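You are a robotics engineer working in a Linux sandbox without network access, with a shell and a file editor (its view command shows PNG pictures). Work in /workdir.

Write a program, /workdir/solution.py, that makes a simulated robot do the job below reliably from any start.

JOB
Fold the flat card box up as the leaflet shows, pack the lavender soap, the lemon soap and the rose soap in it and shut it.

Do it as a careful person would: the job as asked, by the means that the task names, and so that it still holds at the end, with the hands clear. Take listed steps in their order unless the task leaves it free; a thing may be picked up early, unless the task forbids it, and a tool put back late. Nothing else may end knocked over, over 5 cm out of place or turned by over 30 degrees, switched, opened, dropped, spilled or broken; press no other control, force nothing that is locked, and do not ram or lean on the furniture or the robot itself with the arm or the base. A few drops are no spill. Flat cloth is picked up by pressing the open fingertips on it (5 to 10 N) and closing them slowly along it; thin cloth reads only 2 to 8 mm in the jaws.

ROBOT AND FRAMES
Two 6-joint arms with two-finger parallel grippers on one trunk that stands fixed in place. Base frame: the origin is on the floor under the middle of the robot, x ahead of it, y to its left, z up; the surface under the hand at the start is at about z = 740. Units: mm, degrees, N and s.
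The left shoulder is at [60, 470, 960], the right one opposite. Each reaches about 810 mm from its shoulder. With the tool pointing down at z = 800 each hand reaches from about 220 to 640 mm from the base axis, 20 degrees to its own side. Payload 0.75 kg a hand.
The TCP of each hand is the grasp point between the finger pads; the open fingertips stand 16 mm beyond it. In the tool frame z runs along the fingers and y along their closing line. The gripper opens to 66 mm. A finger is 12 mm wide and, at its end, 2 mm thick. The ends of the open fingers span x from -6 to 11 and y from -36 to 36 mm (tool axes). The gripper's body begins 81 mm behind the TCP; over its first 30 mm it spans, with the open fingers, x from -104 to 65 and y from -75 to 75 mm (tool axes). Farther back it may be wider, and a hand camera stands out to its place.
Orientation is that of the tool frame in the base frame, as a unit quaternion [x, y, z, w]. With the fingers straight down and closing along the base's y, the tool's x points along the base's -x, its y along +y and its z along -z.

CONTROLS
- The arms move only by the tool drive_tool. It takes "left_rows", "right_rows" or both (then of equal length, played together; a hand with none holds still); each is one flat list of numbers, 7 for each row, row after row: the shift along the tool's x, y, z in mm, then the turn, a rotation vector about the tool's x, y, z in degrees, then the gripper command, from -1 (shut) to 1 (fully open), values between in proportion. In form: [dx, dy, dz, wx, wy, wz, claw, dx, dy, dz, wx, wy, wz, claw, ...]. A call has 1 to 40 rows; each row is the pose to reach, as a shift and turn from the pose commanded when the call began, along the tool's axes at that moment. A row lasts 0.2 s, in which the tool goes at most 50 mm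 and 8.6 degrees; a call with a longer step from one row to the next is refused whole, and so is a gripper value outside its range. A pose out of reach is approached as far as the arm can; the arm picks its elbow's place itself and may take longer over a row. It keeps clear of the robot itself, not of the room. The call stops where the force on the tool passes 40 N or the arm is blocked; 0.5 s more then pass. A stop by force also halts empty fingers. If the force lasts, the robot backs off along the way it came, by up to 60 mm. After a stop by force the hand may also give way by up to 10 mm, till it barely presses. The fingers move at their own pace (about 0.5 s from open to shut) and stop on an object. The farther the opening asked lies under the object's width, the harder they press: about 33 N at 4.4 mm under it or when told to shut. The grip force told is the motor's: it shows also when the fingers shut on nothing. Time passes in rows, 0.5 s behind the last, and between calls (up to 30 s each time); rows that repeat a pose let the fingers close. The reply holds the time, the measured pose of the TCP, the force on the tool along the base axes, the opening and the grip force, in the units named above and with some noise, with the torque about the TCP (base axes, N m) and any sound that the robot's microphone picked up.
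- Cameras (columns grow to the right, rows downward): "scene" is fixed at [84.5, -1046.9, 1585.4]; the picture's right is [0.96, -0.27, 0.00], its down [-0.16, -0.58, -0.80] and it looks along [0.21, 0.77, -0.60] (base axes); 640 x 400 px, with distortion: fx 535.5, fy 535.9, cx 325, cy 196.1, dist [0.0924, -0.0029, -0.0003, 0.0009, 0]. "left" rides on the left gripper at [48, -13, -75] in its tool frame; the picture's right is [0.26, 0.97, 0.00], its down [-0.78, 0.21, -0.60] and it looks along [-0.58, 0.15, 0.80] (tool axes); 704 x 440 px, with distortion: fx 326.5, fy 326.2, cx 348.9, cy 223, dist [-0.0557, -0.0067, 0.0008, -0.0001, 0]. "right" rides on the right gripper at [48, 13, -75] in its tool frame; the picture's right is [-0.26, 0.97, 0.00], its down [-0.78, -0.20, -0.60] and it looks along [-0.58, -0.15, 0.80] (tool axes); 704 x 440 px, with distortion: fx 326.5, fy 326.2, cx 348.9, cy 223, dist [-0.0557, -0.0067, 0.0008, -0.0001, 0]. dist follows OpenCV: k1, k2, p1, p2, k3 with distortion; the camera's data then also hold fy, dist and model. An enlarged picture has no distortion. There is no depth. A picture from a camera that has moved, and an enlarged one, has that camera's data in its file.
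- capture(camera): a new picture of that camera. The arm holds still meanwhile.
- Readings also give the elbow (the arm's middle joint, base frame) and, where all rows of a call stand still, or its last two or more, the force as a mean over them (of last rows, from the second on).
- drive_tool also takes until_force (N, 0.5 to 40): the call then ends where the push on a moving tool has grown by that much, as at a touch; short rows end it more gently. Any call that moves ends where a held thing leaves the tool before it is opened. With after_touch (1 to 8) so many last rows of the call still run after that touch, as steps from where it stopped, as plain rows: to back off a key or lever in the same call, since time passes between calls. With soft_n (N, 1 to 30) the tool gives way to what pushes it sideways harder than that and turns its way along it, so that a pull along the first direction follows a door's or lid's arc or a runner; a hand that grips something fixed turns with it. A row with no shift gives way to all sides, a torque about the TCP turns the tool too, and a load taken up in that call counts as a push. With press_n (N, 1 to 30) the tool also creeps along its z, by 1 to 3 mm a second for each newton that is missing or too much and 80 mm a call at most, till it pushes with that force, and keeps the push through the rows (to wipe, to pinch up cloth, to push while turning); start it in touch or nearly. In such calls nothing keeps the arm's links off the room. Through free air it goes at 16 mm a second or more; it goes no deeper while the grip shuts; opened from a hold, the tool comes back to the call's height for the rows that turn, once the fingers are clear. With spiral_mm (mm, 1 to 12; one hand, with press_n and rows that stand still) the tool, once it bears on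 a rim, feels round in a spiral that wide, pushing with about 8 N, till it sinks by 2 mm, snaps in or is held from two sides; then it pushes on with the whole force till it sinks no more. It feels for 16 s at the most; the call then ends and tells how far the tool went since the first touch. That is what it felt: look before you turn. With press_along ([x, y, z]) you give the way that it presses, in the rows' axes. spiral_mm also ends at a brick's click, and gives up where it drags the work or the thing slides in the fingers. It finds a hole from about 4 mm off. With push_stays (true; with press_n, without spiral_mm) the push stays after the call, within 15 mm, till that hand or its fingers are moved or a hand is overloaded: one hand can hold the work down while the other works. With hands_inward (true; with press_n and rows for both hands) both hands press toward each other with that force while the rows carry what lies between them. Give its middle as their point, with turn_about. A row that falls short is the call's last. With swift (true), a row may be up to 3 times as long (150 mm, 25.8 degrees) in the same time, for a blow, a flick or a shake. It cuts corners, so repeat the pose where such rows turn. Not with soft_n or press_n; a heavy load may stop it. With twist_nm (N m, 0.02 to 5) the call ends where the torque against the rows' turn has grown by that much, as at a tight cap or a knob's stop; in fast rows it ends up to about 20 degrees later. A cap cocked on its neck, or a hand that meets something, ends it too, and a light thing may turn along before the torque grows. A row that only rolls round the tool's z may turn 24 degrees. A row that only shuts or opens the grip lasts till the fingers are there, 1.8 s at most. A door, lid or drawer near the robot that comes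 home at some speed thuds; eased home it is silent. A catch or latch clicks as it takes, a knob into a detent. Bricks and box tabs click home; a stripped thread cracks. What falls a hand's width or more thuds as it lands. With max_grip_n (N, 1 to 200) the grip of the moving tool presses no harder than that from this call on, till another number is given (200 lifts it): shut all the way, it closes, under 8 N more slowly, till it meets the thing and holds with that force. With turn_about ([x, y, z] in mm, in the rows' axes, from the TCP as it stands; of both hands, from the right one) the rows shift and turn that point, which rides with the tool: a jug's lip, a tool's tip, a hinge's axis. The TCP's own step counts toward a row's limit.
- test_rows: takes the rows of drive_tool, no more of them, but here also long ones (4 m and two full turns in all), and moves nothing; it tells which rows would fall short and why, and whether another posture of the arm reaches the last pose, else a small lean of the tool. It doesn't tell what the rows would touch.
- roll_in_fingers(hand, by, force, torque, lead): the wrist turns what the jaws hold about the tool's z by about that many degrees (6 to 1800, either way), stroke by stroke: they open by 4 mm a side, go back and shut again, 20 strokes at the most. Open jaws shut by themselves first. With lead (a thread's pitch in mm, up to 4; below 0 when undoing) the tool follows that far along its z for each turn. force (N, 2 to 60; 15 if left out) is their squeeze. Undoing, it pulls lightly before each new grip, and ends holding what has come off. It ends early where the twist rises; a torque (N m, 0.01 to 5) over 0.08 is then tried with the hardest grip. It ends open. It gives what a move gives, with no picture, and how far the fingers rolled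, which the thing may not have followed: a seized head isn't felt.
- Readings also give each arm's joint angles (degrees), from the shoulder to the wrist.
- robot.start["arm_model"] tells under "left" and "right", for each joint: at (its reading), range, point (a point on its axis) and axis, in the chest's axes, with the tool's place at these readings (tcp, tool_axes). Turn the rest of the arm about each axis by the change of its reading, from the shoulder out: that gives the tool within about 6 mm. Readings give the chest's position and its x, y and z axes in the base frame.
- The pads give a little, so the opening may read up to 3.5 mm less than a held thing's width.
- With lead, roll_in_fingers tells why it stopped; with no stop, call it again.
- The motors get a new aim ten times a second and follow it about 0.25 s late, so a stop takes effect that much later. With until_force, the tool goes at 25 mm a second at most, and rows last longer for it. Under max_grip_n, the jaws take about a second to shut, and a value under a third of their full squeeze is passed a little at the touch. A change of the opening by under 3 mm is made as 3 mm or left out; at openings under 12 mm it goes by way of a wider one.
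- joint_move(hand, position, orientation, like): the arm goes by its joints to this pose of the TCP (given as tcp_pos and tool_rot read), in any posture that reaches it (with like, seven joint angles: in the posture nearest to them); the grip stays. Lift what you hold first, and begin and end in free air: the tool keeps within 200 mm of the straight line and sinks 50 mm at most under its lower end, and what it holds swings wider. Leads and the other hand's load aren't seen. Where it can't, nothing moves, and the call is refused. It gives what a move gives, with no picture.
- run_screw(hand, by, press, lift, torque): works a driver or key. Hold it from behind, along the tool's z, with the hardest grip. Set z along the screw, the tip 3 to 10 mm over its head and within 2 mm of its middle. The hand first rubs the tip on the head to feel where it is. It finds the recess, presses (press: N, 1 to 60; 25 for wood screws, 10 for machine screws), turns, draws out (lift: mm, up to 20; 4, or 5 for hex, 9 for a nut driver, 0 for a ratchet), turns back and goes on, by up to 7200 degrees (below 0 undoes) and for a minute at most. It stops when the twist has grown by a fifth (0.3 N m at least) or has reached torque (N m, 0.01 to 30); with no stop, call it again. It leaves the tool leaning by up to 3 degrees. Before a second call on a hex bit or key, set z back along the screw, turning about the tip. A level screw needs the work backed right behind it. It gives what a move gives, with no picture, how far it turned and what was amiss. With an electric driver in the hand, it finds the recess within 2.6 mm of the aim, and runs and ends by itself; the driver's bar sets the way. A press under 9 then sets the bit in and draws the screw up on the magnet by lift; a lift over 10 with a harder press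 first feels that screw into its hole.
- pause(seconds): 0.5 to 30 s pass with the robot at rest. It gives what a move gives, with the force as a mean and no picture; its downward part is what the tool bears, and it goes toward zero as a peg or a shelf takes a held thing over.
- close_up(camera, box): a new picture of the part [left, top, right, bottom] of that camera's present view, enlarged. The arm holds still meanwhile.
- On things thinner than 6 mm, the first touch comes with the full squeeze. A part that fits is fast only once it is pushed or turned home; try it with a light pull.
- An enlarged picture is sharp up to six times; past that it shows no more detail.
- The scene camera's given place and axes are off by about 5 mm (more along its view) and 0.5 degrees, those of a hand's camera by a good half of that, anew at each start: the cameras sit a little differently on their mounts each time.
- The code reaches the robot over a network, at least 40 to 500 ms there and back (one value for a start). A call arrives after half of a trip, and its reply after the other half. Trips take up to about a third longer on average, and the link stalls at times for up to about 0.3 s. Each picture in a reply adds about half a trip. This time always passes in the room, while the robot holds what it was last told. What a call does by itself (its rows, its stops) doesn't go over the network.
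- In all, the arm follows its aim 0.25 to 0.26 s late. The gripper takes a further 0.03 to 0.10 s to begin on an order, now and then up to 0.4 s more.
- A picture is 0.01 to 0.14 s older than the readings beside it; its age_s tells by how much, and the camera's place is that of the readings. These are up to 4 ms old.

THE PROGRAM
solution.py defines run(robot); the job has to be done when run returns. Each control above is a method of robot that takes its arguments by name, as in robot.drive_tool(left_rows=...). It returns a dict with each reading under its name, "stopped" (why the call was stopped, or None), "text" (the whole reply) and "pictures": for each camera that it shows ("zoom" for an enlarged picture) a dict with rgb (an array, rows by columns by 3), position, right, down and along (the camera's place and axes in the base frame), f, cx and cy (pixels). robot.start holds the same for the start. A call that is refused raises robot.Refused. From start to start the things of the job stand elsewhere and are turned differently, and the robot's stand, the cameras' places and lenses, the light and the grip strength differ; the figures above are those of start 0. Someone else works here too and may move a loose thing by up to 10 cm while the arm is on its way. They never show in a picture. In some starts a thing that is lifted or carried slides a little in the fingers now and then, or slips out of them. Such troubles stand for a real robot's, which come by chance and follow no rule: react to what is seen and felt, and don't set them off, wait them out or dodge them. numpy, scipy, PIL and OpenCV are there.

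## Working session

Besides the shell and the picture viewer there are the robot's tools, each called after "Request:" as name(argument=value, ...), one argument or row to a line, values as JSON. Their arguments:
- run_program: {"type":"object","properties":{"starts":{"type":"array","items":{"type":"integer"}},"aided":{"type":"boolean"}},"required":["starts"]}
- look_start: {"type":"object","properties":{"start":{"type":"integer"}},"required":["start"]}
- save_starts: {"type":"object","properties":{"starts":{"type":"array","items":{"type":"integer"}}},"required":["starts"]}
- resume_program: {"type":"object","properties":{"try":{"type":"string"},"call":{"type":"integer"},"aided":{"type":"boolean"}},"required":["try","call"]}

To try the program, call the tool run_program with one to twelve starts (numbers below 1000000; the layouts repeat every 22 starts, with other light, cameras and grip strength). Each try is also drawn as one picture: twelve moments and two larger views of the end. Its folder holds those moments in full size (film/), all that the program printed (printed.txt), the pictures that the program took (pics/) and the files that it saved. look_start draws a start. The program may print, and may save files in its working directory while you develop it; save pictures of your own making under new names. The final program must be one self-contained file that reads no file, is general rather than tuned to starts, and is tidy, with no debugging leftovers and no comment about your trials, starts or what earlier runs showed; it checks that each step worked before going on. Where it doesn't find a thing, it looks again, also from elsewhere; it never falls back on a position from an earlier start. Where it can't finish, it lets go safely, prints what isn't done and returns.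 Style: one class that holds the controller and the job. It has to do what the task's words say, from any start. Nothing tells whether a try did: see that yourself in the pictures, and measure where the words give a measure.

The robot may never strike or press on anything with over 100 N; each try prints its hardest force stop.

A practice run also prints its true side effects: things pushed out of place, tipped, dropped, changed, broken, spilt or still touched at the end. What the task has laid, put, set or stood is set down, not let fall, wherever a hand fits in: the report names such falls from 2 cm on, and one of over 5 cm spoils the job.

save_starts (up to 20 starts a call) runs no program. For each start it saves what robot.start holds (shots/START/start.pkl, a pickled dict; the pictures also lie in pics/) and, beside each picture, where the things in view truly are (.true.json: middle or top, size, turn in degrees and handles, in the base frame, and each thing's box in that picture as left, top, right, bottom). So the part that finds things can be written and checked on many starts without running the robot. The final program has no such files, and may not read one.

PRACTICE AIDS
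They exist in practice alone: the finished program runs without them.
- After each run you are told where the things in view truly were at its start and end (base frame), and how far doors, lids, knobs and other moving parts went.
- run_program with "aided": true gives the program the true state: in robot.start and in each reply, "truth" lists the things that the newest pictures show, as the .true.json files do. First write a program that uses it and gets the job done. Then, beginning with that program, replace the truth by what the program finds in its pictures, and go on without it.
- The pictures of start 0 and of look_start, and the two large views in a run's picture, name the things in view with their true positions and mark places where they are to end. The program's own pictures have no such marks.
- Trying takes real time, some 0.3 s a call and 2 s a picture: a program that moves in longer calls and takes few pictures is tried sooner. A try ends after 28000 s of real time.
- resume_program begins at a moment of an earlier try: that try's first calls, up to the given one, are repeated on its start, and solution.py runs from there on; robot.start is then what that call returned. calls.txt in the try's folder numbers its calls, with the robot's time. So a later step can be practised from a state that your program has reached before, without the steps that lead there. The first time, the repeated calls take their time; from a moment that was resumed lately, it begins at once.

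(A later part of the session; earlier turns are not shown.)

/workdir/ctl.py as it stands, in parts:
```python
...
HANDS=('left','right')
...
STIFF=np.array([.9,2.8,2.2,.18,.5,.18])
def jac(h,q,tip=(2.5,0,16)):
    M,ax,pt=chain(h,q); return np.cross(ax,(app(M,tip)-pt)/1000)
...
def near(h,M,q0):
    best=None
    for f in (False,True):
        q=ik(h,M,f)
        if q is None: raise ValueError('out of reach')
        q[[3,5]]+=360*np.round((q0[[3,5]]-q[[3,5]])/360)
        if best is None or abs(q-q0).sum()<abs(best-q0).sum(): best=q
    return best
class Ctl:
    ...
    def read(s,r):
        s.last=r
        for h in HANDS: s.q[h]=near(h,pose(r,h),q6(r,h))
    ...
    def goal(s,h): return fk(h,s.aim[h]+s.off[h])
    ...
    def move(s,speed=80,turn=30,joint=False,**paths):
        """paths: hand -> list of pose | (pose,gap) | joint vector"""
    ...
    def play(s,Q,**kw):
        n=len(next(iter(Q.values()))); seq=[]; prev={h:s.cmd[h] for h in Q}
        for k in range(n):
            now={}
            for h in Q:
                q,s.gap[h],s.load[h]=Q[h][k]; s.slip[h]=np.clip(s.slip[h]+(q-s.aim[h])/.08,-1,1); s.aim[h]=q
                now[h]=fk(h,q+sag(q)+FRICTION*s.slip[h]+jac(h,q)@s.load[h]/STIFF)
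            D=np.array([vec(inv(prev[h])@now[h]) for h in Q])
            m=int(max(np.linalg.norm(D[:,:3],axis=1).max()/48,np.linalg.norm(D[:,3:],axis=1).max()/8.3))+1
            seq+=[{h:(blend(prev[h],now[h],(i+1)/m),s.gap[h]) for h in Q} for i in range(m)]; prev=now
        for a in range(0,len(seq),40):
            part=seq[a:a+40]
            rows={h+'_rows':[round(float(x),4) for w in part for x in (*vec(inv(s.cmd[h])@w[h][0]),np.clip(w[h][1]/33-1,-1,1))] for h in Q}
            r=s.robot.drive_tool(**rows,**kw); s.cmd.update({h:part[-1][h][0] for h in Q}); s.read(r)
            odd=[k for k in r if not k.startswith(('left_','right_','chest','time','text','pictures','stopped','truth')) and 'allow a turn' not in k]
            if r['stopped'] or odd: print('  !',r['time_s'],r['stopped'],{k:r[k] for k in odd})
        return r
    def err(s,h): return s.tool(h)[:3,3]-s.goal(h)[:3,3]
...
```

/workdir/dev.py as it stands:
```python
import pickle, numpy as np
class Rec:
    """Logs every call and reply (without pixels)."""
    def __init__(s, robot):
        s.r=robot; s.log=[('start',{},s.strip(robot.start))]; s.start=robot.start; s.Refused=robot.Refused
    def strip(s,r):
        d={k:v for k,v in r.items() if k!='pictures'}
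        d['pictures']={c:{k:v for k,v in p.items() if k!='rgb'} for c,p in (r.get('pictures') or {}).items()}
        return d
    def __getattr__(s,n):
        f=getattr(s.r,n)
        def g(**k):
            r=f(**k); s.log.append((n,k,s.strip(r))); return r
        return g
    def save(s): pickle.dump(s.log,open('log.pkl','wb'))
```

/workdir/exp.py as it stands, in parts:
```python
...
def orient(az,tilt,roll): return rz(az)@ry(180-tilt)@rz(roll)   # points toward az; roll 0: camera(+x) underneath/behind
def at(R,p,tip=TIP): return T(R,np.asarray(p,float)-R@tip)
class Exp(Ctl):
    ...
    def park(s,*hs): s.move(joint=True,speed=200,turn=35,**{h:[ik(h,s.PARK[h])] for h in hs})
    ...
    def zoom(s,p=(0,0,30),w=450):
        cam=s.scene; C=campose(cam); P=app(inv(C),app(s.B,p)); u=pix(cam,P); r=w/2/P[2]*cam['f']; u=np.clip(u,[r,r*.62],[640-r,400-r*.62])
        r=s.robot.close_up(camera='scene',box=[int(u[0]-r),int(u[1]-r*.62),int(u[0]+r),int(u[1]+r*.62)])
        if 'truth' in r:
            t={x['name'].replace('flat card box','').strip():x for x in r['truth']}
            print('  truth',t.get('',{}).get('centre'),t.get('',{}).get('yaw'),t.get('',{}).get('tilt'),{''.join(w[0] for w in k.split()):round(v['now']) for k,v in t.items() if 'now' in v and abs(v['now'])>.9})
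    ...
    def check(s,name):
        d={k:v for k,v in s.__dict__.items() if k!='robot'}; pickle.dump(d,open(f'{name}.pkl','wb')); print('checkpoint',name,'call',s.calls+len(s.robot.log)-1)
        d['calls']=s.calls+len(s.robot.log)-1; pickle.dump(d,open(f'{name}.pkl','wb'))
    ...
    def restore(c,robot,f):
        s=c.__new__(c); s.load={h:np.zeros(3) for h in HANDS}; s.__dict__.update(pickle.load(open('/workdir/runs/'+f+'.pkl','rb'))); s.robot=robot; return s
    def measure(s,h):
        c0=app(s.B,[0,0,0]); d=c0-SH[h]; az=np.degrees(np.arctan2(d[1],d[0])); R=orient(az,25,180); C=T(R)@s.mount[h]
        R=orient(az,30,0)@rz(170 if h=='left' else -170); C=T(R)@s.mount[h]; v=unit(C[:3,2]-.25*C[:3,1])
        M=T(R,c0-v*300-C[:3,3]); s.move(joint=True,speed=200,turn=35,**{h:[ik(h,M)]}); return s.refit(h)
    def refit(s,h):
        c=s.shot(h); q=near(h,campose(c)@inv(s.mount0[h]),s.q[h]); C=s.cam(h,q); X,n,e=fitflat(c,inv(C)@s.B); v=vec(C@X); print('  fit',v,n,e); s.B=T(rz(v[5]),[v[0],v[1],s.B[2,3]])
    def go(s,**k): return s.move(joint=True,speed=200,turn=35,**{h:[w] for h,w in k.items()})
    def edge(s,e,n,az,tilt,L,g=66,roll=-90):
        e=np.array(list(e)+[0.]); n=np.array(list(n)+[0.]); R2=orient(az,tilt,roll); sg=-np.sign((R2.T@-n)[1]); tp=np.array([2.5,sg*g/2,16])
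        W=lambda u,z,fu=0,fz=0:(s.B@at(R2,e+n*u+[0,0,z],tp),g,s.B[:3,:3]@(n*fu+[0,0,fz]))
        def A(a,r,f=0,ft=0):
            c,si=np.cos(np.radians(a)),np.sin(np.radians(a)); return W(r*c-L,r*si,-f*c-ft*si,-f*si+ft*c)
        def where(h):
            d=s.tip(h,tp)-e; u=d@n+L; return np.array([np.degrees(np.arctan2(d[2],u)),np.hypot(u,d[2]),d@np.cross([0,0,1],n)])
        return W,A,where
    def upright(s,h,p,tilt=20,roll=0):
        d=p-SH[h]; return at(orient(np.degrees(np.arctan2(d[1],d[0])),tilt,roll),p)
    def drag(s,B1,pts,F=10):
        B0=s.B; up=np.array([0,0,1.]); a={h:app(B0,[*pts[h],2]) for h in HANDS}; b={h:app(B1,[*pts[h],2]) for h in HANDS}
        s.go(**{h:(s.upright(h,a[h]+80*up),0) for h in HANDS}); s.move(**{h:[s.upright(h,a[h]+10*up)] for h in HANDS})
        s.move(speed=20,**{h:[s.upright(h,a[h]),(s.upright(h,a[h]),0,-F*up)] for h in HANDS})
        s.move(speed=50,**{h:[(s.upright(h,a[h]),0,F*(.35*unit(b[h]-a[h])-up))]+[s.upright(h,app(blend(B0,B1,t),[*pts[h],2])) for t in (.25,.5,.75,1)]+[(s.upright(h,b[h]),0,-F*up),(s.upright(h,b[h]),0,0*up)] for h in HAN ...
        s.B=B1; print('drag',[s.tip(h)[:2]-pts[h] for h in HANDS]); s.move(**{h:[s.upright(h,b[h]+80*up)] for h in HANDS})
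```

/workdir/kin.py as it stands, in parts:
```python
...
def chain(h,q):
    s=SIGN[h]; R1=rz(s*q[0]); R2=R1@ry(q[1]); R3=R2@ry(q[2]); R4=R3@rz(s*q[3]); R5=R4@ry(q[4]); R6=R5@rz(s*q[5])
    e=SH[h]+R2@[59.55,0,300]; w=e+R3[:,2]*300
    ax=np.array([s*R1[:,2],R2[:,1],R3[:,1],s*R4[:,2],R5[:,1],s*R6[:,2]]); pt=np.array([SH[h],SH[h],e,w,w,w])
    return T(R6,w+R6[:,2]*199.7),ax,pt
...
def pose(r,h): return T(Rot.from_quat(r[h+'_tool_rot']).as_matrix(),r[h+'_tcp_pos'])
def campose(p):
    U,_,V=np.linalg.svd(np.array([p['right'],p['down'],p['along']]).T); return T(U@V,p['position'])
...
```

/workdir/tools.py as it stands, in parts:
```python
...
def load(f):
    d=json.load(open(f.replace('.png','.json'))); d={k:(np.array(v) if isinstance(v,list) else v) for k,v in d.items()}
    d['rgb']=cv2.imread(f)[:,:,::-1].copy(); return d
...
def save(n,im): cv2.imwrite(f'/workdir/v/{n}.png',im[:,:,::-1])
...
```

Request:
resume_program(
  try="008_start4",
  call=28,
  aided=true,
)

```text
start 4: the program ran to its end; ended at 116 s after 32 calls; force stops 1, the hardest at 40 N; side effects: none; picture: runs/017_start4/film.png
truly, at the start (base frame, mm): flat card box middle [330.0, 0.0, 741.0], turned -180.0 degrees; lavender soap middle [239.0, 316.0, 761.0], turned -78.0 degrees; flat card box inside top [330.0, -2.0, 743.0], turned -180.0 degrees; lemon soap middle [318.0, 330.0, 761.0], turned -83.0 degrees; rose soap middle [397.0, 343.0, 761.0], turned -77.0 degrees; flat card box right side middle [214.0, 0.0, 741.0], turned to 0.0 degrees (shut 90.0, open 0.0); flat card box front wall middle [330.0, 120.0, 741.0], turned to -0.0 degrees (shut 90.0, open 0.0); flat card box right front ear middle [214.0, 122.0, 741.0], turned to -0.0 degrees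 (shut 90.0, open 0.0); flat card box back wall middle [330.0, -121.0, 741.0], turned to -0.0 degrees (shut 90.0, open 0.0); flat card box wall top middle [330.0, 148.0, 741.0], turned to -0.0 degrees (shut 90.0, open 0.0); flat card box right back ear middle [215.0, -121.0, 741.0], turned to 0.0 degrees (shut 90.0, open 0.0); flat card box left side middle [446.0, 0.0, 741.0], turned to 0.0 degrees (shut 90.0, open 0.0); flat card box inner wall middle [330.0, 175.0, 741.0], turned to 0.0 degrees (shut 90.0, open 0.0); flat card box left front ear middle [446.0, 122.0, 741.0], turned to -0.0 degrees (shut 90.0, open 0.0); flat card box left back ear middle [445.0, -121.0, 741.0], turned to 0.0 degrees (shut 90.0, open 0.0); flat card box lid middle [330.0, -237.0, 741.0], turned to 0.0 degrees (shut 90.0, open 0.0)
truly, at the end (base frame, mm): flat card box middle [342.0, -10.0, 742.0], turned 179.0 degrees; lavender soap middle [239.0, 316.0, 761.0], turned -78.0 degrees; flat card box inside top [342.0, -12.0, 743.0], turned 179.0 degrees; lemon soap middle [318.0, 330.0, 761.0], turned -83.0 degrees; rose soap middle [397.0, 343.0, 761.0], turned -77.0 degrees; flat card box right side middle [226.0, -8.0, 742.0], turned to 0.3 degrees (shut 90.0, open 0.0); flat card box right back ear middle [224.0, -128.0, 742.0], turned to 0.0 degrees (shut 90.0, open 0.0); flat card box right front ear middle [229.0, 115.0, 742.0], turned to 0.2 degrees (shut 90.0, open 0.0); flat card box right lid wing middle [232.0, -247.0, 742.0], turned to 0.3 degrees (shut 90.0, open 0.0); flat card box back wall middle [340.0, -131.0, 742.0], turned to -0.0 degrees (shut 90.0, open 0.0); flat card box front wall middle [344.0, 111.0, 742.0], turned to 0.1 degrees (shut 90.0, open 0.0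); flat card box wall top middle [345.0, 138.0, 742.0], turned to 0.0 degrees (shut 90.0, open 0.0); flat card box inner wall middle [345.0, 165.0, 742.0], turned to -0.0 degrees (shut 90.0, open 0.0); flat card box lid middle [337.0, -246.0, 741.0], turned to 0.0 degrees (shut 90.0, open 0.0); flat card box left side middle [458.0, -12.0, 742.0], turned to 0.0 degrees (shut 90.0, open 0.0); flat card box left back ear middle [455.0, -132.0, 742.0], turned to 0.0 degrees (shut 90.0, open 0.0)
truly, parts that move: flat card box right side turns from 90 (shut) to 0 (open) degrees: 0 at the start, 0 to 0.3 on the way, 0.3 at the end; flat card box front wall turns from 90 (shut) to 0 (open) degrees: -0 at the start, -0 to 0.1 on the way, 0.1 at the end; flat card box right front ear turns from 90 (shut) to 0 (open) degrees: -0 at the start, -0 to 0.2 on the way, 0.2 at the end; flat card box back wall turns from 90 (shut) to 0 (open) degrees: -0 at the start, -0.1 to -0 on the way, -0 at the end; flat card box wall top turns from 90 (shut) to 0 (open) degrees: -0 at the start, -0 to -0 on the way, 0 at the end; flat card box right back ear turns from 90 (shut) to 0 (open) degrees: 0 at the start, 0 to 0 on the way, 0 at the end; flat card box left side turns from 90 (shut) to 0 (open) degrees: 0 at the start, 0 to 0 on the way, 0 at the end; flat card box inner wall turns from 90 (shut) to 0 (open) degrees: 0 at the start, 0 to 0 on the way, -0 at the end
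t of reach, approached as far as the arm can': "row 1 (row 1: the arm would meet the robot's body; short by 13.0 mm and 1.0 degrees)", 'stops so far': '1, the hardest at 40 N'}
  ! 96.0 None {'right hand out of reach, approached as far as the arm can': "row 2 (row 2: the arm would meet the robot's body; short by 7.0 mm and 1.0 degrees)", 'stops so far': '1, the hardest at 40 N'}
checkpoint hold call 42
  ! 100.5 None {'left hand out of reach, approached as far as the arm can': "row 19 (row 19: the arm would meet the robot's body; short by 36.0 mm and 4.0 degrees)", 'stops so far': '1, the hardest at 40 N'}
  ! 101.8 None {'left hand out of reach, approached as far as the arm can': "row 1 (row 1: the arm would meet the robot's body; short by 12.0 mm and 1.0 degrees)", 'stops so far': '1, the hardest at 40 N'}
  ! 102.7 None {'left hand out of reach, approached as far as the arm can': "row 1 (row 1: the arm would meet the robot's body; short by 3.0 mm and 0.0 degrees)", 'stops so far': '1, the hardest at 40 N'}
[ 55.8 114.  -80.9]
  ! 104.1 None {'stops so far': '1, the hardest at 40 N'}
[ 60.8 118.7 -86.4]  truth [342.0, -10.0, 742.0] 179.0 0 {}
  ! 106.2 None {'stops so far': '1, the hardest at 40 N'}
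[ 67.6 130.9 -87.6]  truth [342.0, -10.0, 742.0] 179.0 0 {}
  ! 108.0 None {'left hand out of reach, approached as far as the arm can': "row 5 (row 5: the arm would meet the robot's body; short by 20.0 mm and 1.0 degrees)", 'stops so far': '1, the hardest at 40 N'}
  truth [342.0, -10.0, 742.0] 179.0 0 {}
  ! 109.0 None {'stops so far': '1, the hardest at 40 N'}
  ! 109.9 None {'left hand out of reach, approached as far as the arm can': "row 1 (row 1: the arm would meet the robot's body; short by 31.0 mm and 2.0 degrees)", 'stops so far': '1, the hardest at 40 N'}
  ! 110.7 None {'left hand out of reach, approached as far as the arm can': "row 1 (row 1: the arm would meet the robot's body; short by 3.0 mm and 0.0 degrees)", 'stops so far': '1, the hardest at 40 N'}
[ 59.9 147.4 -87.9]
  ! 112.2 None {'stops so far': '1, the hardest at 40 N'}
[ 63.3 156.9 -91.5]  truth [342.0, -10.0, 742.0] 179.0 0 {}
  ! 114.2 None {'stops so far': '1, the hardest at 40 N'}
[ 66.3 171.4 -94.4]  truth [342.0, -10.0, 742.0] 179.0 0 {}
  ! 116.0 None {'left hand out of reach, approached as far as the arm can': "row 5 (row 5: the arm would meet the robot's body; short by 10.0 mm and 1.0 degrees)", 'stops so far': '1, the hardest at 40 N'}
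  truth [342.0, -10.0, 742.0] 179.0 0 {}
```

```bash
cd /workdir && head -8 runs/017_start4/printed.txt | cut -c1-400; python3 -c "
import pickle
L=pickle.load(open('runs/017_start4/log.pkl','rb'))
for n,k,r in L[1:7]: print(n,r.get('time_s'),r.get('right_tcp_pos'),r.get('right_contact_force'),r.get('left_tcp_pos'),r.get('left_contact_force'),r.get('left_joint angles'))
print(L[4][2]['text'])
"
```

```text
  ! 73.1 stopped in row 6 (left hand): the force on the tool passed its limit at 40 N (the readings are from after the stop); the commanded pose is now the measured one {'stops so far': '1, the hardest at 40 N'}
drag [array([-94.7,  16.9]), array([-48.4,  21.2])]
  ! 74.7 None {'stops so far': '1, the hardest at 40 N'}
  ! 77.1 None {'stops so far': '1, the hardest at 40 N'}
  truth [342.0, -10.0, 742.0] 179.0 0 {}
  ! 83.2 None {'stops so far': '1, the hardest at 40 N'}
  fit [136.3  32.5 737.6  10.  142.3   8.9] 0 9
  fit [136.3  32.5 741.5  -0.    0.    8.9] 0 9
drive_tool 67.4 [326.5, -143.7, 838.6] [2.0, 0.5, 3.2] [326.6, 77.3, 840.5] [-2.2, 4.0, 3.1] [56.1, 22.3, 0.0, 106.5, -1.5, 30.1, 0.9]
drive_tool 69.1 [327.0, -143.7, 769.3] [1.0, 0.6, 3.4] [325.2, 79.4, 769.2] [1.9, -1.1, 3.0] [56.2, 31.4, 0.0, 108.3, -2.5, 19.6, 2.2]
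drive_tool 71.3 [325.9, -145.1, 761.8] [0.3, -0.6, 22.6] [324.9, 79.2, 761.8] [-2.1, 5.8, 22.9] [56.1, 32.5, 0.0, 108.2, -2.0, 18.7, 1.5]
drive_tool 73.1 [334.6, -155.8, 762.3] [-0.2, -3.2, 3.1] [341.7, 68.8, 762.5] [4.8, -6.8, -1.6] [55.3, 34.7, 0.0, 103.6, -2.1, 21.0, 1.0]
drive_tool 74.7 [330.4, -151.7, 844.5] [1.3, -0.3, -5.7] [339.3, 73.0, 844.8] [-0.2, 1.4, -5.7] [55.3, 23.6, 0.0, 103.0, -1.7, 32.9, 0.5]
drive_tool 77.1 [312.7, -341.3, 1064.6] [-0.7, 0.4, -4.8] [339.4, 72.6, 846.2] [-0.2, 1.5, -5.7] [55.3, 23.6, 0.0, 102.8, -1.7, 33.2, 0.5]
time_s: 73.1
left_tcp_pos: [341.7, 68.8, 762.5]
left_tool_rot: [0.462, 0.868, -0.077, 0.164]
left_contact_force: [4.8, -6.8, -1.6]
left_ft_torque: [0.07, 0.07, 0.0]
left_opening: 0.0
left_grip_force: 0.9
left_joint angles: [55.3, 34.7, 0.0, 103.6, -2.1, 21.0, 1.0]
left_elbow: [185.1, 290.0, 1173.0]
right_tcp_pos: [334.6, -155.8, 762.3]
right_tool_rot: [-0.384, 0.906, 0.08, 0.157]
right_contact_force: [-0.2, -3.2, 3.1]
right_ft_torque: [-0.11, -0.08, 0.05]
right_opening: 0.0
right_grip_force: 22.9
right_joint angles: [48.6, 26.4, 0.0, 121.0, 2.0, 12.5, 0.8]
right_elbow: [183.0, -330.1, 1202.1]
left joints allow a turn about the tool's z of: [170.0, -170.0]
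right joints allow a turn about the tool's z of: [170.0, -180.0]
chest position: [-0.1, -0.1, 960.0]
chest axes: [[1.0, 0.0, 0.0], [0.0, 1.0, 0.0001], [0.0, -0.0001, 1.0]]
stops so far: 1, the hardest at 40 N
stopped in row 6 (left hand): the force on the tool passed its limit at 40 N (the readings are from after the stop); the commanded pose is now the measured one
```

```bash
cd /workdir && cat > kfit.py <<'EOF'
from exp import *
np.set_printoptions(precision=2)
D=[]
for run,ck in (('013','011_start4/hold'),('012','011_start4/hold'),('014','008_start4/cal'),('015','008_start4/cal'),('017','008_start4/cal'),('011','008_start4/cal'),('010','008_start4/cal')):
    j=Exp.restore(None,ck); L=pickle.load(open(f'runs/{run}_start4/log.pkl','rb')); cmd=dict(j.cmd)
    for n,k,r in L[1:]:
        if n!='drive_tool': continue
        if r['stopped'] or any('out of reach' in x for x in r): break
        for h in HANDS:
            if h+'_rows' not in k: continue
            cmd[h]=cmd[h]@mat(np.array(k[h+'_rows'][-7:-1])); q=near(h,pose(r,h),q6(r,h)); qc=near(h,cmd[h],q); M,ax,pt=chain(h,q)
            tau=np.cross(ax,(M[:3,3]-pt)/1000)@r[h+'_contact_force']+ax@r[h+'_ft_torque']
            if q[4]>20: D.append(np.r_[qc-q,-tau])
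D=np.array(D); print(len(D))
for i in range(6):
    a,b=np.polyfit(D[:,i],D[:,6+i],1); print(i,round(a,3),round(b,2),'res',np.std(D[:,6+i]-a*D[:,i]-b).round(3),'range',D[:,i].min().round(1),D[:,i].max().round(1))
EOF
python3 kfit.py
```

```text
80
0 1.172 0.07 res 0.831 range -3.0 4.1
1 2.118 1.93 res 1.668 range -2.6 1.7
2 3.695 1.73 res 1.574 range -1.8 1.2
3 0.69 0.01 res 0.373 range -0.7 1.7
4 1.333 -0.18 res 1.576 range -1.0 1.7
5 0.115 0.02 res 0.09 range -0.9 1.3
```

```bash
cd /workdir && cat >> kfit.py <<'EOF'
for d in D[np.argsort(-abs(D[:,:6]).sum(1))][:26]: print(d[:6],d[6:])
EOF
python3 kfit.py | tail -26
```

```text
[ 4.06 -0.07 -1.27  1.7   1.68 -0.16] [ 4.52  1.12 -4.84  1.62  1.82  0.22]
[ 2.38 -0.86 -1.21  1.27  1.52  0.34] [ 3.14 -0.64 -3.5   1.14  1.69  0.14]
[ 2.89 -0.53 -1.14  1.22  1.52 -0.18] [ 3.22 -1.26 -4.01  1.24  1.93  0.22]
[ 2.79 -1.02 -0.2   1.18  1.53  0.66] [3.38 0.41 1.32 0.92 1.58 0.28]
[ 3.39  0.11 -1.12  1.26  1.28  0.02] [ 4.18  2.52 -3.8   1.3   1.17  0.14]
[ 1.65 -2.26 -1.18  1.09 -0.04  0.4 ] [ 2.97 -2.64 -1.23  1.21  0.39  0.18]
[ 2.22 -1.88 -1.24  0.63  0.02  0.55] [ 3.11 -1.77 -2.23  1.02  0.62  0.06]
[ 1.78 -2.14 -0.94  0.82 -0.23  0.12] [ 2.94 -1.95 -0.15  0.74  0.81 -0.01]
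[ 2.08 -0.52 -1.26  1.55  0.   -0.08] [ 2.65  0.34 -4.82  1.41 -0.66  0.21]
[ 2.07  0.79 -1.02  0.87  0.08 -0.36] [ 2.55  5.34 -2.87  0.87 -0.57 -0.14]
[ 1.59 -0.51 -0.95  1.41 -0.64 -0.01] [ 2.32  0.23 -2.74  1.14 -1.6   0.14]
[ 2.58  0.25 -0.8   0.85  0.44 -0.2 ] [ 2.64  2.63 -2.74  0.9   0.1   0.08]
[-3.05  0.75  0.49 -0.41 -0.08 -0.01] [-3.39  6.23  2.53 -0.72 -0.03  0.15]
[ 0.71 -1.48 -0.72  0.66  0.65  0.51] [2.18 0.45 2.84 0.07 3.13 0.14]
[ 1.35 -0.47 -1.22  1.23 -0.32 -0.07] [ 1.2  -0.44 -4.41  0.97 -2.71  0.14]
[ 0.34 -1.49 -1.41 -0.23  0.51  0.58] [ 0.06 -2.49 -1.69  0.32 -0.18  0.08]
[-0.23 -1.98 -0.91  0.45  0.45  0.51] [ 2.22  0.01  3.54 -0.12  4.15  0.14]
[ 1.68 -0.48 -1.02  1.05 -0.21 -0.06] [ 2.58  1.07 -1.09  0.86 -0.56  0.05]
[ 1.27 -1.3  -1.44  0.17 -0.02  0.28] [ 1.34 -1.55 -3.06  0.83 -1.54  0.08]
[-0.22 -2.26 -1.    0.52 -0.04  0.38] [-0.3  -2.37 -1.31  0.64 -0.02  0.11]
[ 0.46 -0.32 -1.28 -0.65  0.43  1.25] [-0.34 -0.43 -2.87  0.38 -1.33  0.07]
[ 0.15  1.72  1.23 -0.33  0.74 -0.03] [-0.18 12.5   8.52 -0.36  1.94 -0.11]
[ 0.2  -1.45 -1.12 -0.47  0.25  0.64] [ 0.53 -2.79 -2.42  0.48 -0.17  0.01]
[ 1.3  -1.34 -0.14  0.56  0.71  0.07] [ 3.42  2.08  4.84 -0.15  4.42  0.1 ]
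[ 0.98  0.89 -0.58  0.09 -1.   -0.51] [ 0.55  5.46 -2.06  0.54 -1.92 -0.17]
[-0.1  -2.11 -0.75  0.46  0.02 -0.56] [ 0.48 -2.7  -1.65  0.16 -0.2   0.06]
```

```bash
cd /workdir && python3 - <<'EOF'
s=open('ctl.py').read()
s=s.replace("and 'allow a turn' not in k]","and 'allow a turn' not in k and 'stops so far' not in k]")
s=s.replace("""if r['stopped'] or odd: print('  !',r['time_s'],r['stopped'],{k:r[k] for k in odd})""","""if r['stopped'] or odd: print('  !',r['time_s'],r['stopped'],{k:r[k] for k in odd})
            if r['stopped'] or any('out of reach' in k for k in odd): raise RuntimeError('stopped')""")
open('ctl.py','w').write(s)
EOF
cat > solution.py <<'EOF'
import sys; sys.path.insert(0,'/workdir')
from exp import *
import ctl
def run(robot):
    robot=Rec(robot); j=Exp.restore(robot,'008_start4/cal'); ctl.STIFF[:]=[1.1,4.5,4,.9,1.2,.5]; out=[]; h='right'
    try:
        for p,az,tilt,roll in (([540,-250,741],25,0,180),([420,-480,741],80,30,-90),([400,-480,741],180,15,30),([530,-300,741],-50,25,90)):
            p=np.array(p,float); R=orient(az,tilt,roll if roll!=180 else 0); up=np.array([0,0,1.]); W=lambda F:(at(R,p),0,F)
            j.go(right=(at(R,p+100*up),0)); j.move(right=[at(R,p+10*up)]); j.move(speed=15,right=[at(R,p)]); print(j.q[h])
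            for F in ((0,0,0),(0,0,-4),(0,0,-8),(0,0,-12),(0,0,-16),(4,0,-16),(8,0,-16),(0,0,-16),(-4,0,-16),(-8,0,-16),(0,0,-16),(0,4,-16),(0,8,-16),(0,0,-16),(0,-4,-16),(0,-8,-16),(0,0,-16),(0,0,-8),(0,0,0)):
                r=j.move(right=[W(F)]); out.append((F,near(h,j.cmd[h],j.q[h]),j.q[h],r['right_contact_force'],r['right_ft_torque'],j.off[h])); print(F,j.err(h),r['right_contact_force'],r['right_ft_torque'])
            j.move(right=[at(R,p+100*up)])
    finally: robot.save(); pickle.dump(out,open('k.pkl','wb'))
EOF
python3 - <<'EOF'
import sys; sys.path.insert(0,'/workdir')
from exp import *
for p,az,tilt,roll in (([540,-250,741],25,0,0),([420,-480,741],80,30,-90),([400,-480,741],180,15,30),([530,-300,741],-50,25,90)):
    print(ik('right',at(orient(az,tilt,roll),p)))
EOF
```

```text
[24.6 50.6 69.   0.  60.5 -0.4]
[-18.9  31.1 118.4  44.3  45.  135.2]
[  -1.3   31.4  110.1   -0.4   53.4 -151. ]
[  30.2   43.6   88.2  -33.5   48.9 -167.3]
```

```bash
cd /workdir && sed -i 's/(\[540,-250,741\],25,0,180)/([560,-480,741],0,0,0)/; s/(\[530,-300,741\],-50,25,90)/([540,-480,741],-70,25,-90)/' solution.py
```

```text
(no output)
```

Request:
resume_program(
  try="008_start4",
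  call=28,
)

```text
start 4: the program crashed; ended at 128 s after 46 calls; force stops 0; side effects: none; picture: runs/018_start4/film.png
truly, at the start (base frame, mm): flat card box middle [330.0, 0.0, 741.0], turned -180.0 degrees; lavender soap middle [239.0, 316.0, 761.0], turned -78.0 degrees; flat card box inside top [330.0, -2.0, 743.0], turned -180.0 degrees; lemon soap middle [318.0, 330.0, 761.0], turned -83.0 degrees; rose soap middle [397.0, 343.0, 761.0], turned -77.0 degrees; flat card box right side middle [214.0, 0.0, 741.0], turned to 0.0 degrees (shut 90.0, open 0.0); flat card box front wall middle [330.0, 120.0, 741.0], turned to -0.0 degrees (shut 90.0, open 0.0); flat card box right front ear middle [214.0, 122.0, 741.0], turned to -0.0 degrees (shut 90.0, open 0.0); flat card box back wall middle [330.0, -121.0, 741.0], turned to -0.0 degrees (shut 90.0, open 0.0); flat card box wall top middle [330.0, 148.0, 741.0], turned to -0.0 degrees (shut 90.0, open 0.0); flat card box right back ear middle [215.0, -121.0, 741.0], turned to 0.0 degrees (shut 90.0, open 0.0); flat card box left side middle [446.0, 0.0, 741.0], turned to 0.0 degrees (shut 90.0, open 0.0); flat card box inner wall middle [330.0, 175.0, 741.0], turned to 0.0 degrees (shut 90.0, open 0.0); flat card box left front ear middle [446.0, 122.0, 741.0], turned to -0.0 degrees (shut 90.0, open 0.0); flat card box left back ear middle [445.0, -121.0, 741.0], turned to 0.0 degrees (shut 90.0, open 0.0); flat card box lid middle [330.0, -237.0, 741.0], turned to 0.0 degrees (shut 90.0, open 0.0)
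truly, at the end (base frame, mm): flat card box middle [330.0, 0.0, 741.0], turned -180.0 degrees; lavender soap middle [239.0, 316.0, 761.0], turned -78.0 degrees; flat card box inside top [330.0, -2.0, 743.0], turned -180.0 degrees; lemon soap middle [318.0, 330.0, 761.0], turned -83.0 degrees; rose soap middle [397.0, 343.0, 761.0], turned -77.0 degrees; flat card box lid flap middle [330.0, -348.0, 741.0], turned to 0.0 degrees (shut 90.0, open 0.0); flat card box left lid wing middle [436.0, -240.0, 741.0], turned to 0.0 degrees (shut 90.0, open 0.0); flat card box lid middle [330.0, -237.0, 741.0], turned to 0.0 degrees (shut 90.0, open 0.0); soap board middle [318.0, 330.0, 745.0], turned -81.0 degrees; flat card box right lid wing middle [224.0, -240.0, 741.0], turned to 0.0 degrees (shut 90.0, open 0.0); flat card box left back ear middle [445.0, -121.0, 741.0], turned to 0.0 degrees (shut 90.0, open 0.0); flat card box back wall middle [330.0, -121.0, 741.0], turned to -0.0 degrees (shut 90.0, open 0.0); flat card box inner wall middle [330.0, 175.0, 741.0], turned to 0.0 degrees (shut 90.0, open 0.0); flat card box right back ear middle [215.0, -121.0, 741.0], turned to 0.0 degrees (shut 90.0, open 0.0)
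truly, parts that move: flat card box right side turns from 90 (shut) to 0 (open) degrees: 0 at the start, 0 to 0 on the way, 0 at the end; flat card box front wall turns from 90 (shut) to 0 (open) degrees: -0 at the start, -0 to -0 on the way, -0 at the end; flat card box right front ear turns from 90 (shut) to 0 (open) degrees: -0 at the start, -0 to -0 on the way, -0 at the end; flat card box back wall turns from 90 (shut) to 0 (open) degrees: -0 at the start, -0 to -0 on the way, -0 at the end; flat card box wall top turns from 90 (shut) to 0 (open) degrees: -0 at the start, -0 to -0 on the way, -0 at the end; flat card box right back ear turns from 90 (shut) to 0 (open) degrees: 0 at the start, 0 to 0 on the way, 0 at the end; flat card box left side turns from 90 (shut) to 0 (open) degrees: 0 at the start, 0 to 0 on the way, 0 at the end; flat card box inner wall turns from 90 (shut) to 0 (open) degrees: 0 at the start, 0 to 0 on the way, 0 at the end
17.1] [0.04, 0.18, 0.04]
(0, -8, -16) [-1.2  0.2 -2. ] [-4.4, 10.9, 18.3] [0.15, -0.17, 0.04]
(0, 0, -16) [-1.2  0.4 -1.9] [6.6, 0.8, 18.3] [-0.04, 0.25, -0.07]
(0, 0, -8) [-1.2  0.4 -1.7] [2.4, 0.3, 11.8] [0.05, 0.03, -0.02]
(0, 0, 0) [-1.3  0.5 -1.6] [6.5, 0.1, 4.6] [-0.1, 0.17, -0.06]
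[-19.7  30.8 118.3  46.3  44.1 135.8]
(0, 0, 0) [ 3.  -1.6  0.9] [-6.0, 1.7, 3.9] [0.05, 0.13, 0.04]
(0, 0, -4) [ 3.2 -1.7 -0.7] [-5.5, 2.3, 7.3] [-0.09, 0.09, 0.01]
(0, 0, -8) [ 3.2 -1.8 -0.8] [-4.3, 2.7, 8.2] [0.14, -0.01, 0.03]
(0, 0, -12) [ 3.2 -1.8 -0.9] [-4.0, 4.9, 11.2] [0.06, -0.17, -0.08]
(0, 0, -16) [ 3.3 -1.8 -1. ] [-2.8, 2.8, 17.5] [0.18, 0.13, -0.03]
(4, 0, -16) [ 3.4 -1.8 -1. ] [-6.8, 0.1, 18.2] [0.43, 0.28, 0.14]
(8, 0, -16) [ 3.5 -1.8 -1.1] [-9.4, 0.0, 18.6] [0.35, 0.37, 0.14]
(0, 0, -16) [ 3.4 -1.8 -1. ] [-0.4, -0.8, 16.7] [0.13, 0.11, -0.03]
(-4, 0, -16) [ 3.3 -1.9 -1. ] [3.0, 1.1, 16.6] [0.15, 0.02, -0.02]
(-8, 0, -16) [ 3.2 -1.9 -1. ] [4.5, 1.6, 17.0] [0.22, -0.12, -0.11]
(0, 0, -16) [ 3.4 -1.8 -1. ] [-2.9, 2.5, 16.9] [0.01, 0.01, -0.1]
(0, 4, -16) [ 3.4 -1.7 -1. ] [0.0, -6.0, 17.6] [0.17, 0.17, 0.03]
(0, 8, -16) [ 3.2 -1.7 -0.9] [-4.2, -6.7, 15.2] [-0.1, -0.07, -0.01]
(0, 0, -16) [ 3.4 -1.8 -1. ] [-3.7, 2.1, 18.8] [0.07, 0.1, -0.05]
(0, -4, -16) [ 3.4 -1.9 -1.1] [-0.7, 5.4, 17.5] [0.36, 0.19, 0.03]
(0, -8, -16) [ 3.5 -2.1 -1.2] [-4.7, 12.4, 18.0] [0.42, -0.01, -0.07]
(0, 0, -16) [ 3.3 -1.9 -1. ] [1.1, 0.4, 16.4] [0.18, 0.17, 0.07]
(0, 0, -8) [ 3.2 -1.7 -0.7] [-4.1, 3.3, 6.9] [0.03, -0.07, -0.08]
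(0, 0, 0) [ 3.8 -1.8 -0.5] [0.4, -0.3, 1.8] [0.1, 0.14, 0.03]
Traceback (most recent call last):
  File "solution.py", line 9, in run
    j.go(right=(at(R,p+100*up),0)); j.move(right=[at(R,p+10*up)]); j.move(speed=15,right=[at(R,p)]); print(j.q[h])
    ~~~~^^^^^^^^^^^^^^^^^^^^^^^^^^
  File "/workdir/exp.py", line 73, in go
    def go(s,**k): return s.move(joint=True,speed=200,turn=35,**{h:[w] for h,w in k.items()})
                          ~~~~~~^^^^^^^^^^^^^^^^^^^^^^^^^^^^^^^^^^^^^^^^^^^^^^^^^^^^^^^^^^^^^
  File "/workdir/ctl.py", line 49, in move
    if not ok(q[h],0): raise ValueError(f'joint limit {h} {q[h]}')
                       ^^^^^^^^^^^^^^^^^^^^^^^^^^^^^^^^^^^^^^^^^^^
ValueError: joint limit right [-11.8  16.7 113.2  21.9  61.8 176.2]
```

```bash
cd /workdir && cat > kfit.py <<'EOF'
from exp import *
np.set_printoptions(precision=2)
o=pickle.load(open('runs/018_start4/k.pkl','rb')); h='right'
for a in (0,19):
    D=o[a:a+19]; d=np.array([x[1]-x[2] for x in D]); F=-np.array([x[3] for x in D]); q=D[5][2]+D[5][5]; J=jac(h,q); tau=F@J.T; Fc=np.array([x[0] for x in D])
    print(q); print('read/cmd',np.linalg.lstsq(np.c_[Fc,np.ones(19)],F,rcond=None)[0].T)
    for i in range(6):
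        k,b=np.polyfit(d[:,i],tau[:,i],1); print(i,round(k,2),round(b,2),'range',np.ptp(d[:,i]).round(2),'corr',np.corrcoef(d[:,i],tau[:,i])[0,1].round(3),'joint motion',np.ptp([x[2][i] for x in D[2:]]).round(2))
EOF
python3 kfit.py
```

```text
[-1.13 45.64 79.44  0.08 54.98 -0.72]
read/cmd [[ 1.05 -0.49 -0.   -2.15]
 [-0.03  1.22  0.04 -0.14]
 [-0.21  0.02  0.92 -3.52]]
0 1.33 -0.02 range 7.21 corr 0.99 joint motion 0.1
1 4.11 4.45 range 2.31 corr 0.907 joint motion 0.23
2 3.58 3.0 range 1.9 corr 0.732 joint motion 0.47
3 1.06 -0.12 range 3.28 corr 0.981 joint motion 0.15
4 1.2 0.28 range 2.88 corr 0.652 joint motion 0.59
5 -0.0 -0.0 range 0.45 corr -0.02 joint motion 0.26
[-18.86  31.38 117.86  44.2   44.73 134.98]
read/cmd [[ 0.94 -0.04  0.12  4.14]
 [ 0.11  1.24 -0.03 -1.95]
 [-0.12  0.14  0.93 -2.11]]
0 1.38 -0.19 range 5.24 corr 0.925 joint motion 0.16
1 4.94 2.47 range 1.47 corr 0.938 joint motion 0.19
2 3.55 0.89 range 1.64 corr 0.776 joint motion 0.35
3 0.99 -0.13 range 2.14 corr 0.955 joint motion 0.63
4 1.27 -0.69 range 2.26 corr 0.876 joint motion 0.47
5 -0.0 0.02 range 0.74 corr -0.049 joint motion 0.67
```

```bash
cd /workdir && sed -i 's/^STIFF=.*/STIFF=np.array([1.33,4.3,3.7,1.05,1.25,.5])/' ctl.py
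sed -i 's/def upright(s,h,p,tilt=20,roll=0):/def upright(s,h,p,tilt=0,roll=0):/' exp.py
cat > solution.py <<'EOF'
import sys; sys.path.insert(0,'/workdir')
from exp import *
def run(robot):
    robot=Rec(robot); j=Exp.restore(robot,'008_start4/cal')
    try:
        j.drag(T(rz(-15),[410,-50,j.B[2,3]]),{'left':(0,120),'right':(0,-140)}); j.park('right'); j.zoom()
        j.measure('left'); j.refit('left'); j.park('left')
        R=orient(75,15,0); H=lambda p,F=0:(j.B@at(R,p),50,[0,0,-F])
        j.go(right=H([0,-70,80])); j.move(right=[H([0,-70,10])]); j.move(speed=20,right=[H([0,-70,3]),H([0,-70,3],22)]); j.check('hold')
        for tilt,F in ((15,5),(15,9)):
            W,A,where=j.edge([-139.2,50],[-1,0],0,tilt,47.7,roll=90)
            j.go(left=W(10,80)); j.move(left=[W(10,10)]); j.move(speed=20,left=[W(10,0,0,-1),W(0,0,0,-1),W(0,0,-F,-1)]); print(where('left'))
            j.move(speed=40,left=[A(a,47.7,F,2) for a in (10,20)]); print(where('left'),end=''); j.zoom([-120,50,0],250)
            j.move(speed=40,left=[A(a,47.7,F,2) for a in (30,40,50)]); print(where('left'),end=''); j.zoom([-120,50,0],250)
            j.move(speed=60,left=[A(50,47.7),A(50,70),W(10,80)]); j.zoom([-120,50,0],250)
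    finally: robot.save()
EOF
```

```text
(no output)
```

Request:
resume_program(
  try="008_start4",
  call=28,
  aided=true,
)

```text
start 4: the program ran to its end; ended at 129 s after 32 calls; force stops 0; side effects: soap box is still touched; picture: runs/019_start4/film.png
truly, at the start (base frame, mm): flat card box middle [330.0, 0.0, 741.0], turned -180.0 degrees; lavender soap middle [239.0, 316.0, 761.0], turned -78.0 degrees; flat card box inside top [330.0, -2.0, 743.0], turned -180.0 degrees; lemon soap middle [318.0, 330.0, 761.0], turned -83.0 degrees; rose soap middle [397.0, 343.0, 761.0], turned -77.0 degrees; flat card box right side middle [214.0, 0.0, 741.0], turned to 0.0 degrees (shut 90.0, open 0.0); flat card box front wall middle [330.0, 120.0, 741.0], turned to -0.0 degrees (shut 90.0, open 0.0); flat card box right front ear middle [214.0, 122.0, 741.0], turned to -0.0 degrees (shut 90.0, open 0.0); flat card box back wall middle [330.0, -121.0, 741.0], turned to -0.0 degrees (shut 90.0, open 0.0); flat card box wall top middle [330.0, 148.0, 741.0], turned to -0.0 degrees (shut 90.0, open 0.0); flat card box right back ear middle [215.0, -121.0, 741.0], turned to 0.0 degrees (shut 90.0, open 0.0); flat card box left side middle [446.0, 0.0, 741.0], turned to 0.0 degrees (shut 90.0, open 0.0); flat card box inner wall middle [330.0, 175.0, 741.0], turned to 0.0 degrees (shut 90.0, open 0.0); flat card box left front ear middle [446.0, 122.0, 741.0], turned to -0.0 degrees (shut 90.0, open 0.0); flat card box left back ear middle [445.0, -121.0, 741.0], turned to 0.0 degrees (shut 90.0, open 0.0); flat card box lid middle [330.0, -237.0, 741.0], turned to 0.0 degrees (shut 90.0, open 0.0)
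truly, at the end (base frame, mm): flat card box middle [406.0, -43.0, 741.0], turned 169.0 degrees; lavender soap middle [239.0, 316.0, 761.0], turned -78.0 degrees; flat card box inside top [405.0, -44.0, 743.0], turned 169.0 degrees; lemon soap middle [318.0, 330.0, 761.0], turned -83.0 degrees; rose soap middle [397.0, 343.0, 761.0], turned -77.0 degrees; flat card box back wall middle [383.0, -161.0, 741.0], turned to 0.1 degrees (shut 90.0, open 0.0); flat card box right side middle [292.0, -21.0, 742.0], turned to 0.2 degrees (shut 90.0, open 0.0); flat card box right back ear middle [269.0, -139.0, 742.0], turned to 0.1 degrees (shut 90.0, open 0.0); flat card box right front ear middle [316.0, 99.0, 742.0], turned to 0.1 degrees (shut 90.0, open 0.0); flat card box left back ear middle [496.0, -183.0, 742.0], turned to 0.1 degrees (shut 90.0, open 0.0); flat card box left side middle [519.0, -65.0, 742.0], turned to 0.1 degrees (shut 90.0, open 0.0); flat card box lid middle [361.0, -275.0, 742.0], turned to -0.1 degrees (shut 90.0, open 0.0); flat card box front wall middle [429.0, 76.0, 742.0], turned to 0.0 degrees (shut 90.0, open 0.0); flat card box wall top middle [434.0, 103.0, 742.0], turned to 0.7 degrees (shut 90.0, open 0.0); flat card box right lid wing middle [256.0, -258.0, 742.0], turned to 0.2 degrees (shut 90.0, open 0.0); flat card box left lid wing middle [464.0, -298.0, 742.0], turned to 0.2 degrees (shut 90.0, open 0.0)
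truly, parts that move: flat card box right side turns from 90 (shut) to 0 (open) degrees: 0 at the start, 0 to 0.4 on the way, 0.2 at the end; flat card box front wall turns from 90 (shut) to 0 (open) degrees: -0 at the start, -0 to -0 on the way, 0 at the end; flat card box right front ear turns from 90 (shut) to 0 (open) degrees: -0 at the start, -0 to 0.1 on the way, 0.1 at the end; flat card box back wall turns from 90 (shut) to 0 (open) degrees: -0 at the start, -0.1 to 0.2 on the way, 0.1 at the end; flat card box wall top turns from 90 (shut) to 0 (open) degrees: -0 at the start, -0 to 0.7 on the way, 0.7 at the end; flat card box right back ear turns from 90 (shut) to 0 (open) degrees: 0 at the start, 0 to 0.1 on the way, 0.1 at the end; flat card box left side turns from 90 (shut) to 0 (open) degrees: 0 at the start, 0 to 0.1 on the way, 0.1 at the end; flat card box inner wall turns from 90 (shut) to 0 (open) degrees: 0 at the start, 0 to 0 on the way, -0 at the end
drag [array([-2.9, -2. ]), array([-0.4, -0.8])]
  truth [404.0, -42.0, 742.0] 169.0 0 {}
  fit [401.3 -44.6 741.8   0.    0.3 -10.6] 172 0.09791937777451731
  fit [401.3 -44.4 741.9   0.    0.3 -10.6] 172 0.10409681075850952
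checkpoint hold call 42
[ 0.6 47.2 -0.8]
[34.7 34.5 -6.5]  truth [405.0, -42.0, 741.0] 169.0 0 {}
[59.5 40.7 -7.6]  truth [405.0, -42.0, 741.0] 169.0 0 {}
  truth [405.0, -42.0, 741.0] 169.0 0 {}
[ 0.  46.2  0.4]
[ 43.2  27.2 -13.8]  truth [406.0, -43.0, 741.0] 169.0 0 {}
[ 64.7  37.  -11.7]  truth [406.0, -43.0, 741.0] 169.0 0 {}
  truth [406.0, -43.0, 741.0] 169.0 0 {}
```

```bash
cd /workdir && cat >> exp.py <<'EOF'
    def ang(s,name,p,w=150):
        cam=s.scene; C=campose(cam); P=app(inv(C),app(s.B,p)); u=pix(cam,P); r=w/2/P[2]*cam['f']; u=np.clip(u,[r,r*.62],[640-r,400-r*.62])
        r=s.robot.close_up(camera='scene',box=[int(u[0]-r),int(u[1]-r*.62),int(u[0]+r),int(u[1]+r*.62)])
        return {x['name'].replace('flat card box','').strip():x.get('now') for x in r['truth']}.get(name)
EOF
cat > solution.py <<'EOF'
import sys; sys.path.insert(0,'/workdir')
from exp import *
def run(robot):
    robot=Rec(robot); j=Exp.restore(robot,'019_start4/hold')
    try:
        for tilt,F in ((15,8),(-3,8),(30,8)):
            W,A,where=j.edge([-139.2,50],[-1,0],0,tilt,47.7,roll=90); print('tilt',tilt,F)
            j.go(left=W(10,60)); j.move(left=[W(10,10)]); j.move(speed=20,left=[W(6,0,0,-2),W(0,0,0,-2),W(0,0,-F,-2)]); print(where('left'))
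            for z in (0,1,2,3,4,6,8,11):
                j.move(speed=10,left=[W(0,z,-F,0)]); w=where('left'); print(z,w,j.last['left_contact_force'],j.ang('right side',[-135,50,0]))
                if w[1]<40: break
            j.move(speed=60,left=[W(0,20),W(10,60)])
    finally: robot.save()
EOF
```

```text
(no output)
```

Request:
resume_program(
  try="019_start4",
  call=42,
  aided=true,
)

```text
start 4: the program crashed; ended at 133 s after 28 calls; force stops 0; side effects: soap box is still touched; picture: runs/020_start4/film.png
truly, at the start (base frame, mm): flat card box middle [330.0, 0.0, 741.0], turned -180.0 degrees; lavender soap middle [239.0, 316.0, 761.0], turned -78.0 degrees; flat card box inside top [330.0, -2.0, 743.0], turned -180.0 degrees; lemon soap middle [318.0, 330.0, 761.0], turned -83.0 degrees; rose soap middle [397.0, 343.0, 761.0], turned -77.0 degrees; flat card box right side middle [214.0, 0.0, 741.0], turned to 0.0 degrees (shut 90.0, open 0.0); flat card box front wall middle [330.0, 120.0, 741.0], turned to -0.0 degrees (shut 90.0, open 0.0); flat card box right front ear middle [214.0, 122.0, 741.0], turned to -0.0 degrees (shut 90.0, open 0.0); flat card box back wall middle [330.0, -121.0, 741.0], turned to -0.0 degrees (shut 90.0, open 0.0); flat card box wall top middle [330.0, 148.0, 741.0], turned to -0.0 degrees (shut 90.0, open 0.0); flat card box right back ear middle [215.0, -121.0, 741.0], turned to 0.0 degrees (shut 90.0, open 0.0); flat card box left side middle [446.0, 0.0, 741.0], turned to 0.0 degrees (shut 90.0, open 0.0); flat card box inner wall middle [330.0, 175.0, 741.0], turned to 0.0 degrees (shut 90.0, open 0.0); flat card box left front ear middle [446.0, 122.0, 741.0], turned to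 -0.0 degrees (shut 90.0, open 0.0); flat card box left back ear middle [445.0, -121.0, 741.0], turned to 0.0 degrees (shut 90.0, open 0.0); flat card box lid middle [330.0, -237.0, 741.0], turned to 0.0 degrees (shut 90.0, open 0.0)
truly, at the end (base frame, mm): flat card box middle [407.0, -44.0, 741.0], turned 169.0 degrees; lavender soap middle [239.0, 316.0, 761.0], turned -78.0 degrees; flat card box inside top [406.0, -45.0, 743.0], turned 169.0 degrees; lemon soap middle [318.0, 330.0, 761.0], turned -83.0 degrees; rose soap middle [397.0, 343.0, 761.0], turned -77.0 degrees; flat card box back wall middle [383.0, -162.0, 741.0], turned to 0.1 degrees (shut 90.0, open 0.0); flat card box right side middle [293.0, -21.0, 742.0], turned to 0.3 degrees (shut 90.0, open 0.0); flat card box right front ear middle [317.0, 99.0, 742.0], turned to 0.1 degrees (shut 90.0, open 0.0); flat card box right back ear middle [270.0, -139.0, 742.0], turned to 0.1 degrees (shut 90.0, open 0.0); flat card box left back ear middle [497.0, -184.0, 742.0], turned to 0.1 degrees (shut 90.0, open 0.0); flat card box left side middle [520.0, -66.0, 742.0], turned to 0.1 degrees (shut 90.0, open 0.0); flat card box front wall middle [430.0, 75.0, 742.0], turned to -0.0 degrees (shut 90.0, open 0.0); flat card box lid middle [361.0, -275.0, 742.0], turned to -0.1 degrees (shut 90.0, open 0.0); flat card box wall top middle [436.0, 102.0, 742.0], turned to 0.7 degrees (shut 90.0, open 0.0); flat card box inner wall middle [441.0, 128.0, 742.0], turned to -0.0 degrees (shut 90.0, open 0.0); flat card box right lid wing middle [256.0, -258.0, 742.0], turned to 0.2 degrees (shut 90.0, open 0.0)
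truly, parts that move: flat card box right side turns from 90 (shut) to 0 (open) degrees: 0 at the start, 0 to 6.1 on the way, 0.3 at the end; flat card box front wall turns from 90 (shut) to 0 (open) degrees: -0 at the start, -0 to -0 on the way, -0 at the end; flat card box right front ear turns from 90 (shut) to 0 (open) degrees: -0 at the start, -0 to 0.1 on the way, 0.1 at the end; flat card box back wall turns from 90 (shut) to 0 (open) degrees: -0 at the start, -0.1 to 0.1 on the way, 0.1 at the end; flat card box wall top turns from 90 (shut) to 0 (open) degrees: -0 at the start, -0 to 0.7 on the way, 0.7 at the end; flat card box right back ear turns from 90 (shut) to 0 (open) degrees: 0 at the start, 0 to 0.1 on the way, 0.1 at the end; flat card box left side turns from 90 (shut) to 0 (open) degrees: 0 at the start, 0 to 0.1 on the way, 0.1 at the end; flat card box inner wall turns from 90 (shut) to 0 (open) degrees: 0 at the start, 0 to 0 on the way, -0 at the end
tilt 15 8
[ 0.2 46.9 -1. ]
0 [ 0.2 46.7 -1. ] [-12.4, 13.8, 4.0] 0.2
1 [ 0.6 46.  -1.2] [-8.0, 1.6, -3.2] 0.4
2 [ 0.8 45.7 -1.3] [-8.1, 1.5, -6.5] 0.7
3 [ 1.5 45.7 -1.2] [-5.3, -5.7, -7.3] 1.4
4 [ 1.7 45.3 -1.4] [-3.1, -7.2, -6.8] 1.6
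6 [ 3.3 44.8 -1.3] [-5.2, -4.6, -7.6] 3.0
8 [ 6.5 44.6 -1.2] [-3.1, -7.5, -8.4] 6.1
11 [16.8 41.2 -1.1] [1.0, -7.9, -5.4] 0.3
tilt -3 8
[ 7.4 33.7 -0.9]
0 [10.5 23.9 -7.1] [-1.9, 2.9, 2.2] 0.3
tilt 30 8
  ! 133.2 None {'left hand out of reach, approached as far as the arm can': "row 3 (row 3: the arm would meet the robot's body; short by 11.0 mm and 0.0 degrees)"}
Traceback (most recent call last):
  File "solution.py", line 8, in run
    j.go(left=W(10,60)); j.move(left=[W(10,10)]); j.move(speed=20,left=[W(6,0,0,-2),W(0,0,0,-2),W(0,0,-F,-2)]); print(where('left'))
                         ~~~~~~^^^^^^^^^^^^^^^^^
  File "/workdir/ctl.py", line 52, in move
    return s.play(Q)
           ~~~~~~^^^
  File "/workdir/ctl.py", line 69, in play
    if r['stopped'] or any('out of reach' in k for k in odd): raise RuntimeError('stopped')
                                                              ^^^^^^^^^^^^^^^^^^^^^^^^^^^^^
RuntimeError: stopped
```

```bash
cd /workdir && cat > solution.py <<'EOF'
import sys; sys.path.insert(0,'/workdir')
from exp import *
def run(robot):
    robot=Rec(robot); j=Exp.restore(robot,'019_start4/hold')
    try:
        H=j.goal('right'); hold=lambda f:(H,50,j.B[:3,:3]@[-f,0,-22])
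        for tilt,F in ((18,17),):
            W,A,where=j.edge([-139.2,50],[-1,0],0,tilt,47.7,roll=90); print('tilt',tilt,F)
            j.go(left=W(10,60)); j.move(left=[W(10,10)]); j.move(speed=20,left=[W(6,0,0,-2),W(0,0,0,-2)]); j.move(left=[W(0,0,-F,-3)],right=[hold(F*.7)]); print(where('left'))
            for a in (2,4,7,10,14,18,23,28,34,40,50):
                j.move(speed=10,left=[A(a,47.7,F,min(a*.2,4))]); w=where('left'); print(a,w,j.last['left_contact_force'],j.ang('right side',[-135,50,0]))
                if w[1]<38: break
            j.move(speed=60,left=[A(a,47.7),A(a,65),W(10,70)],right=[hold(0)]); print(j.ang('right side',[-135,50,0]))
    finally: robot.save()
EOF
```

```text
(no output)
```

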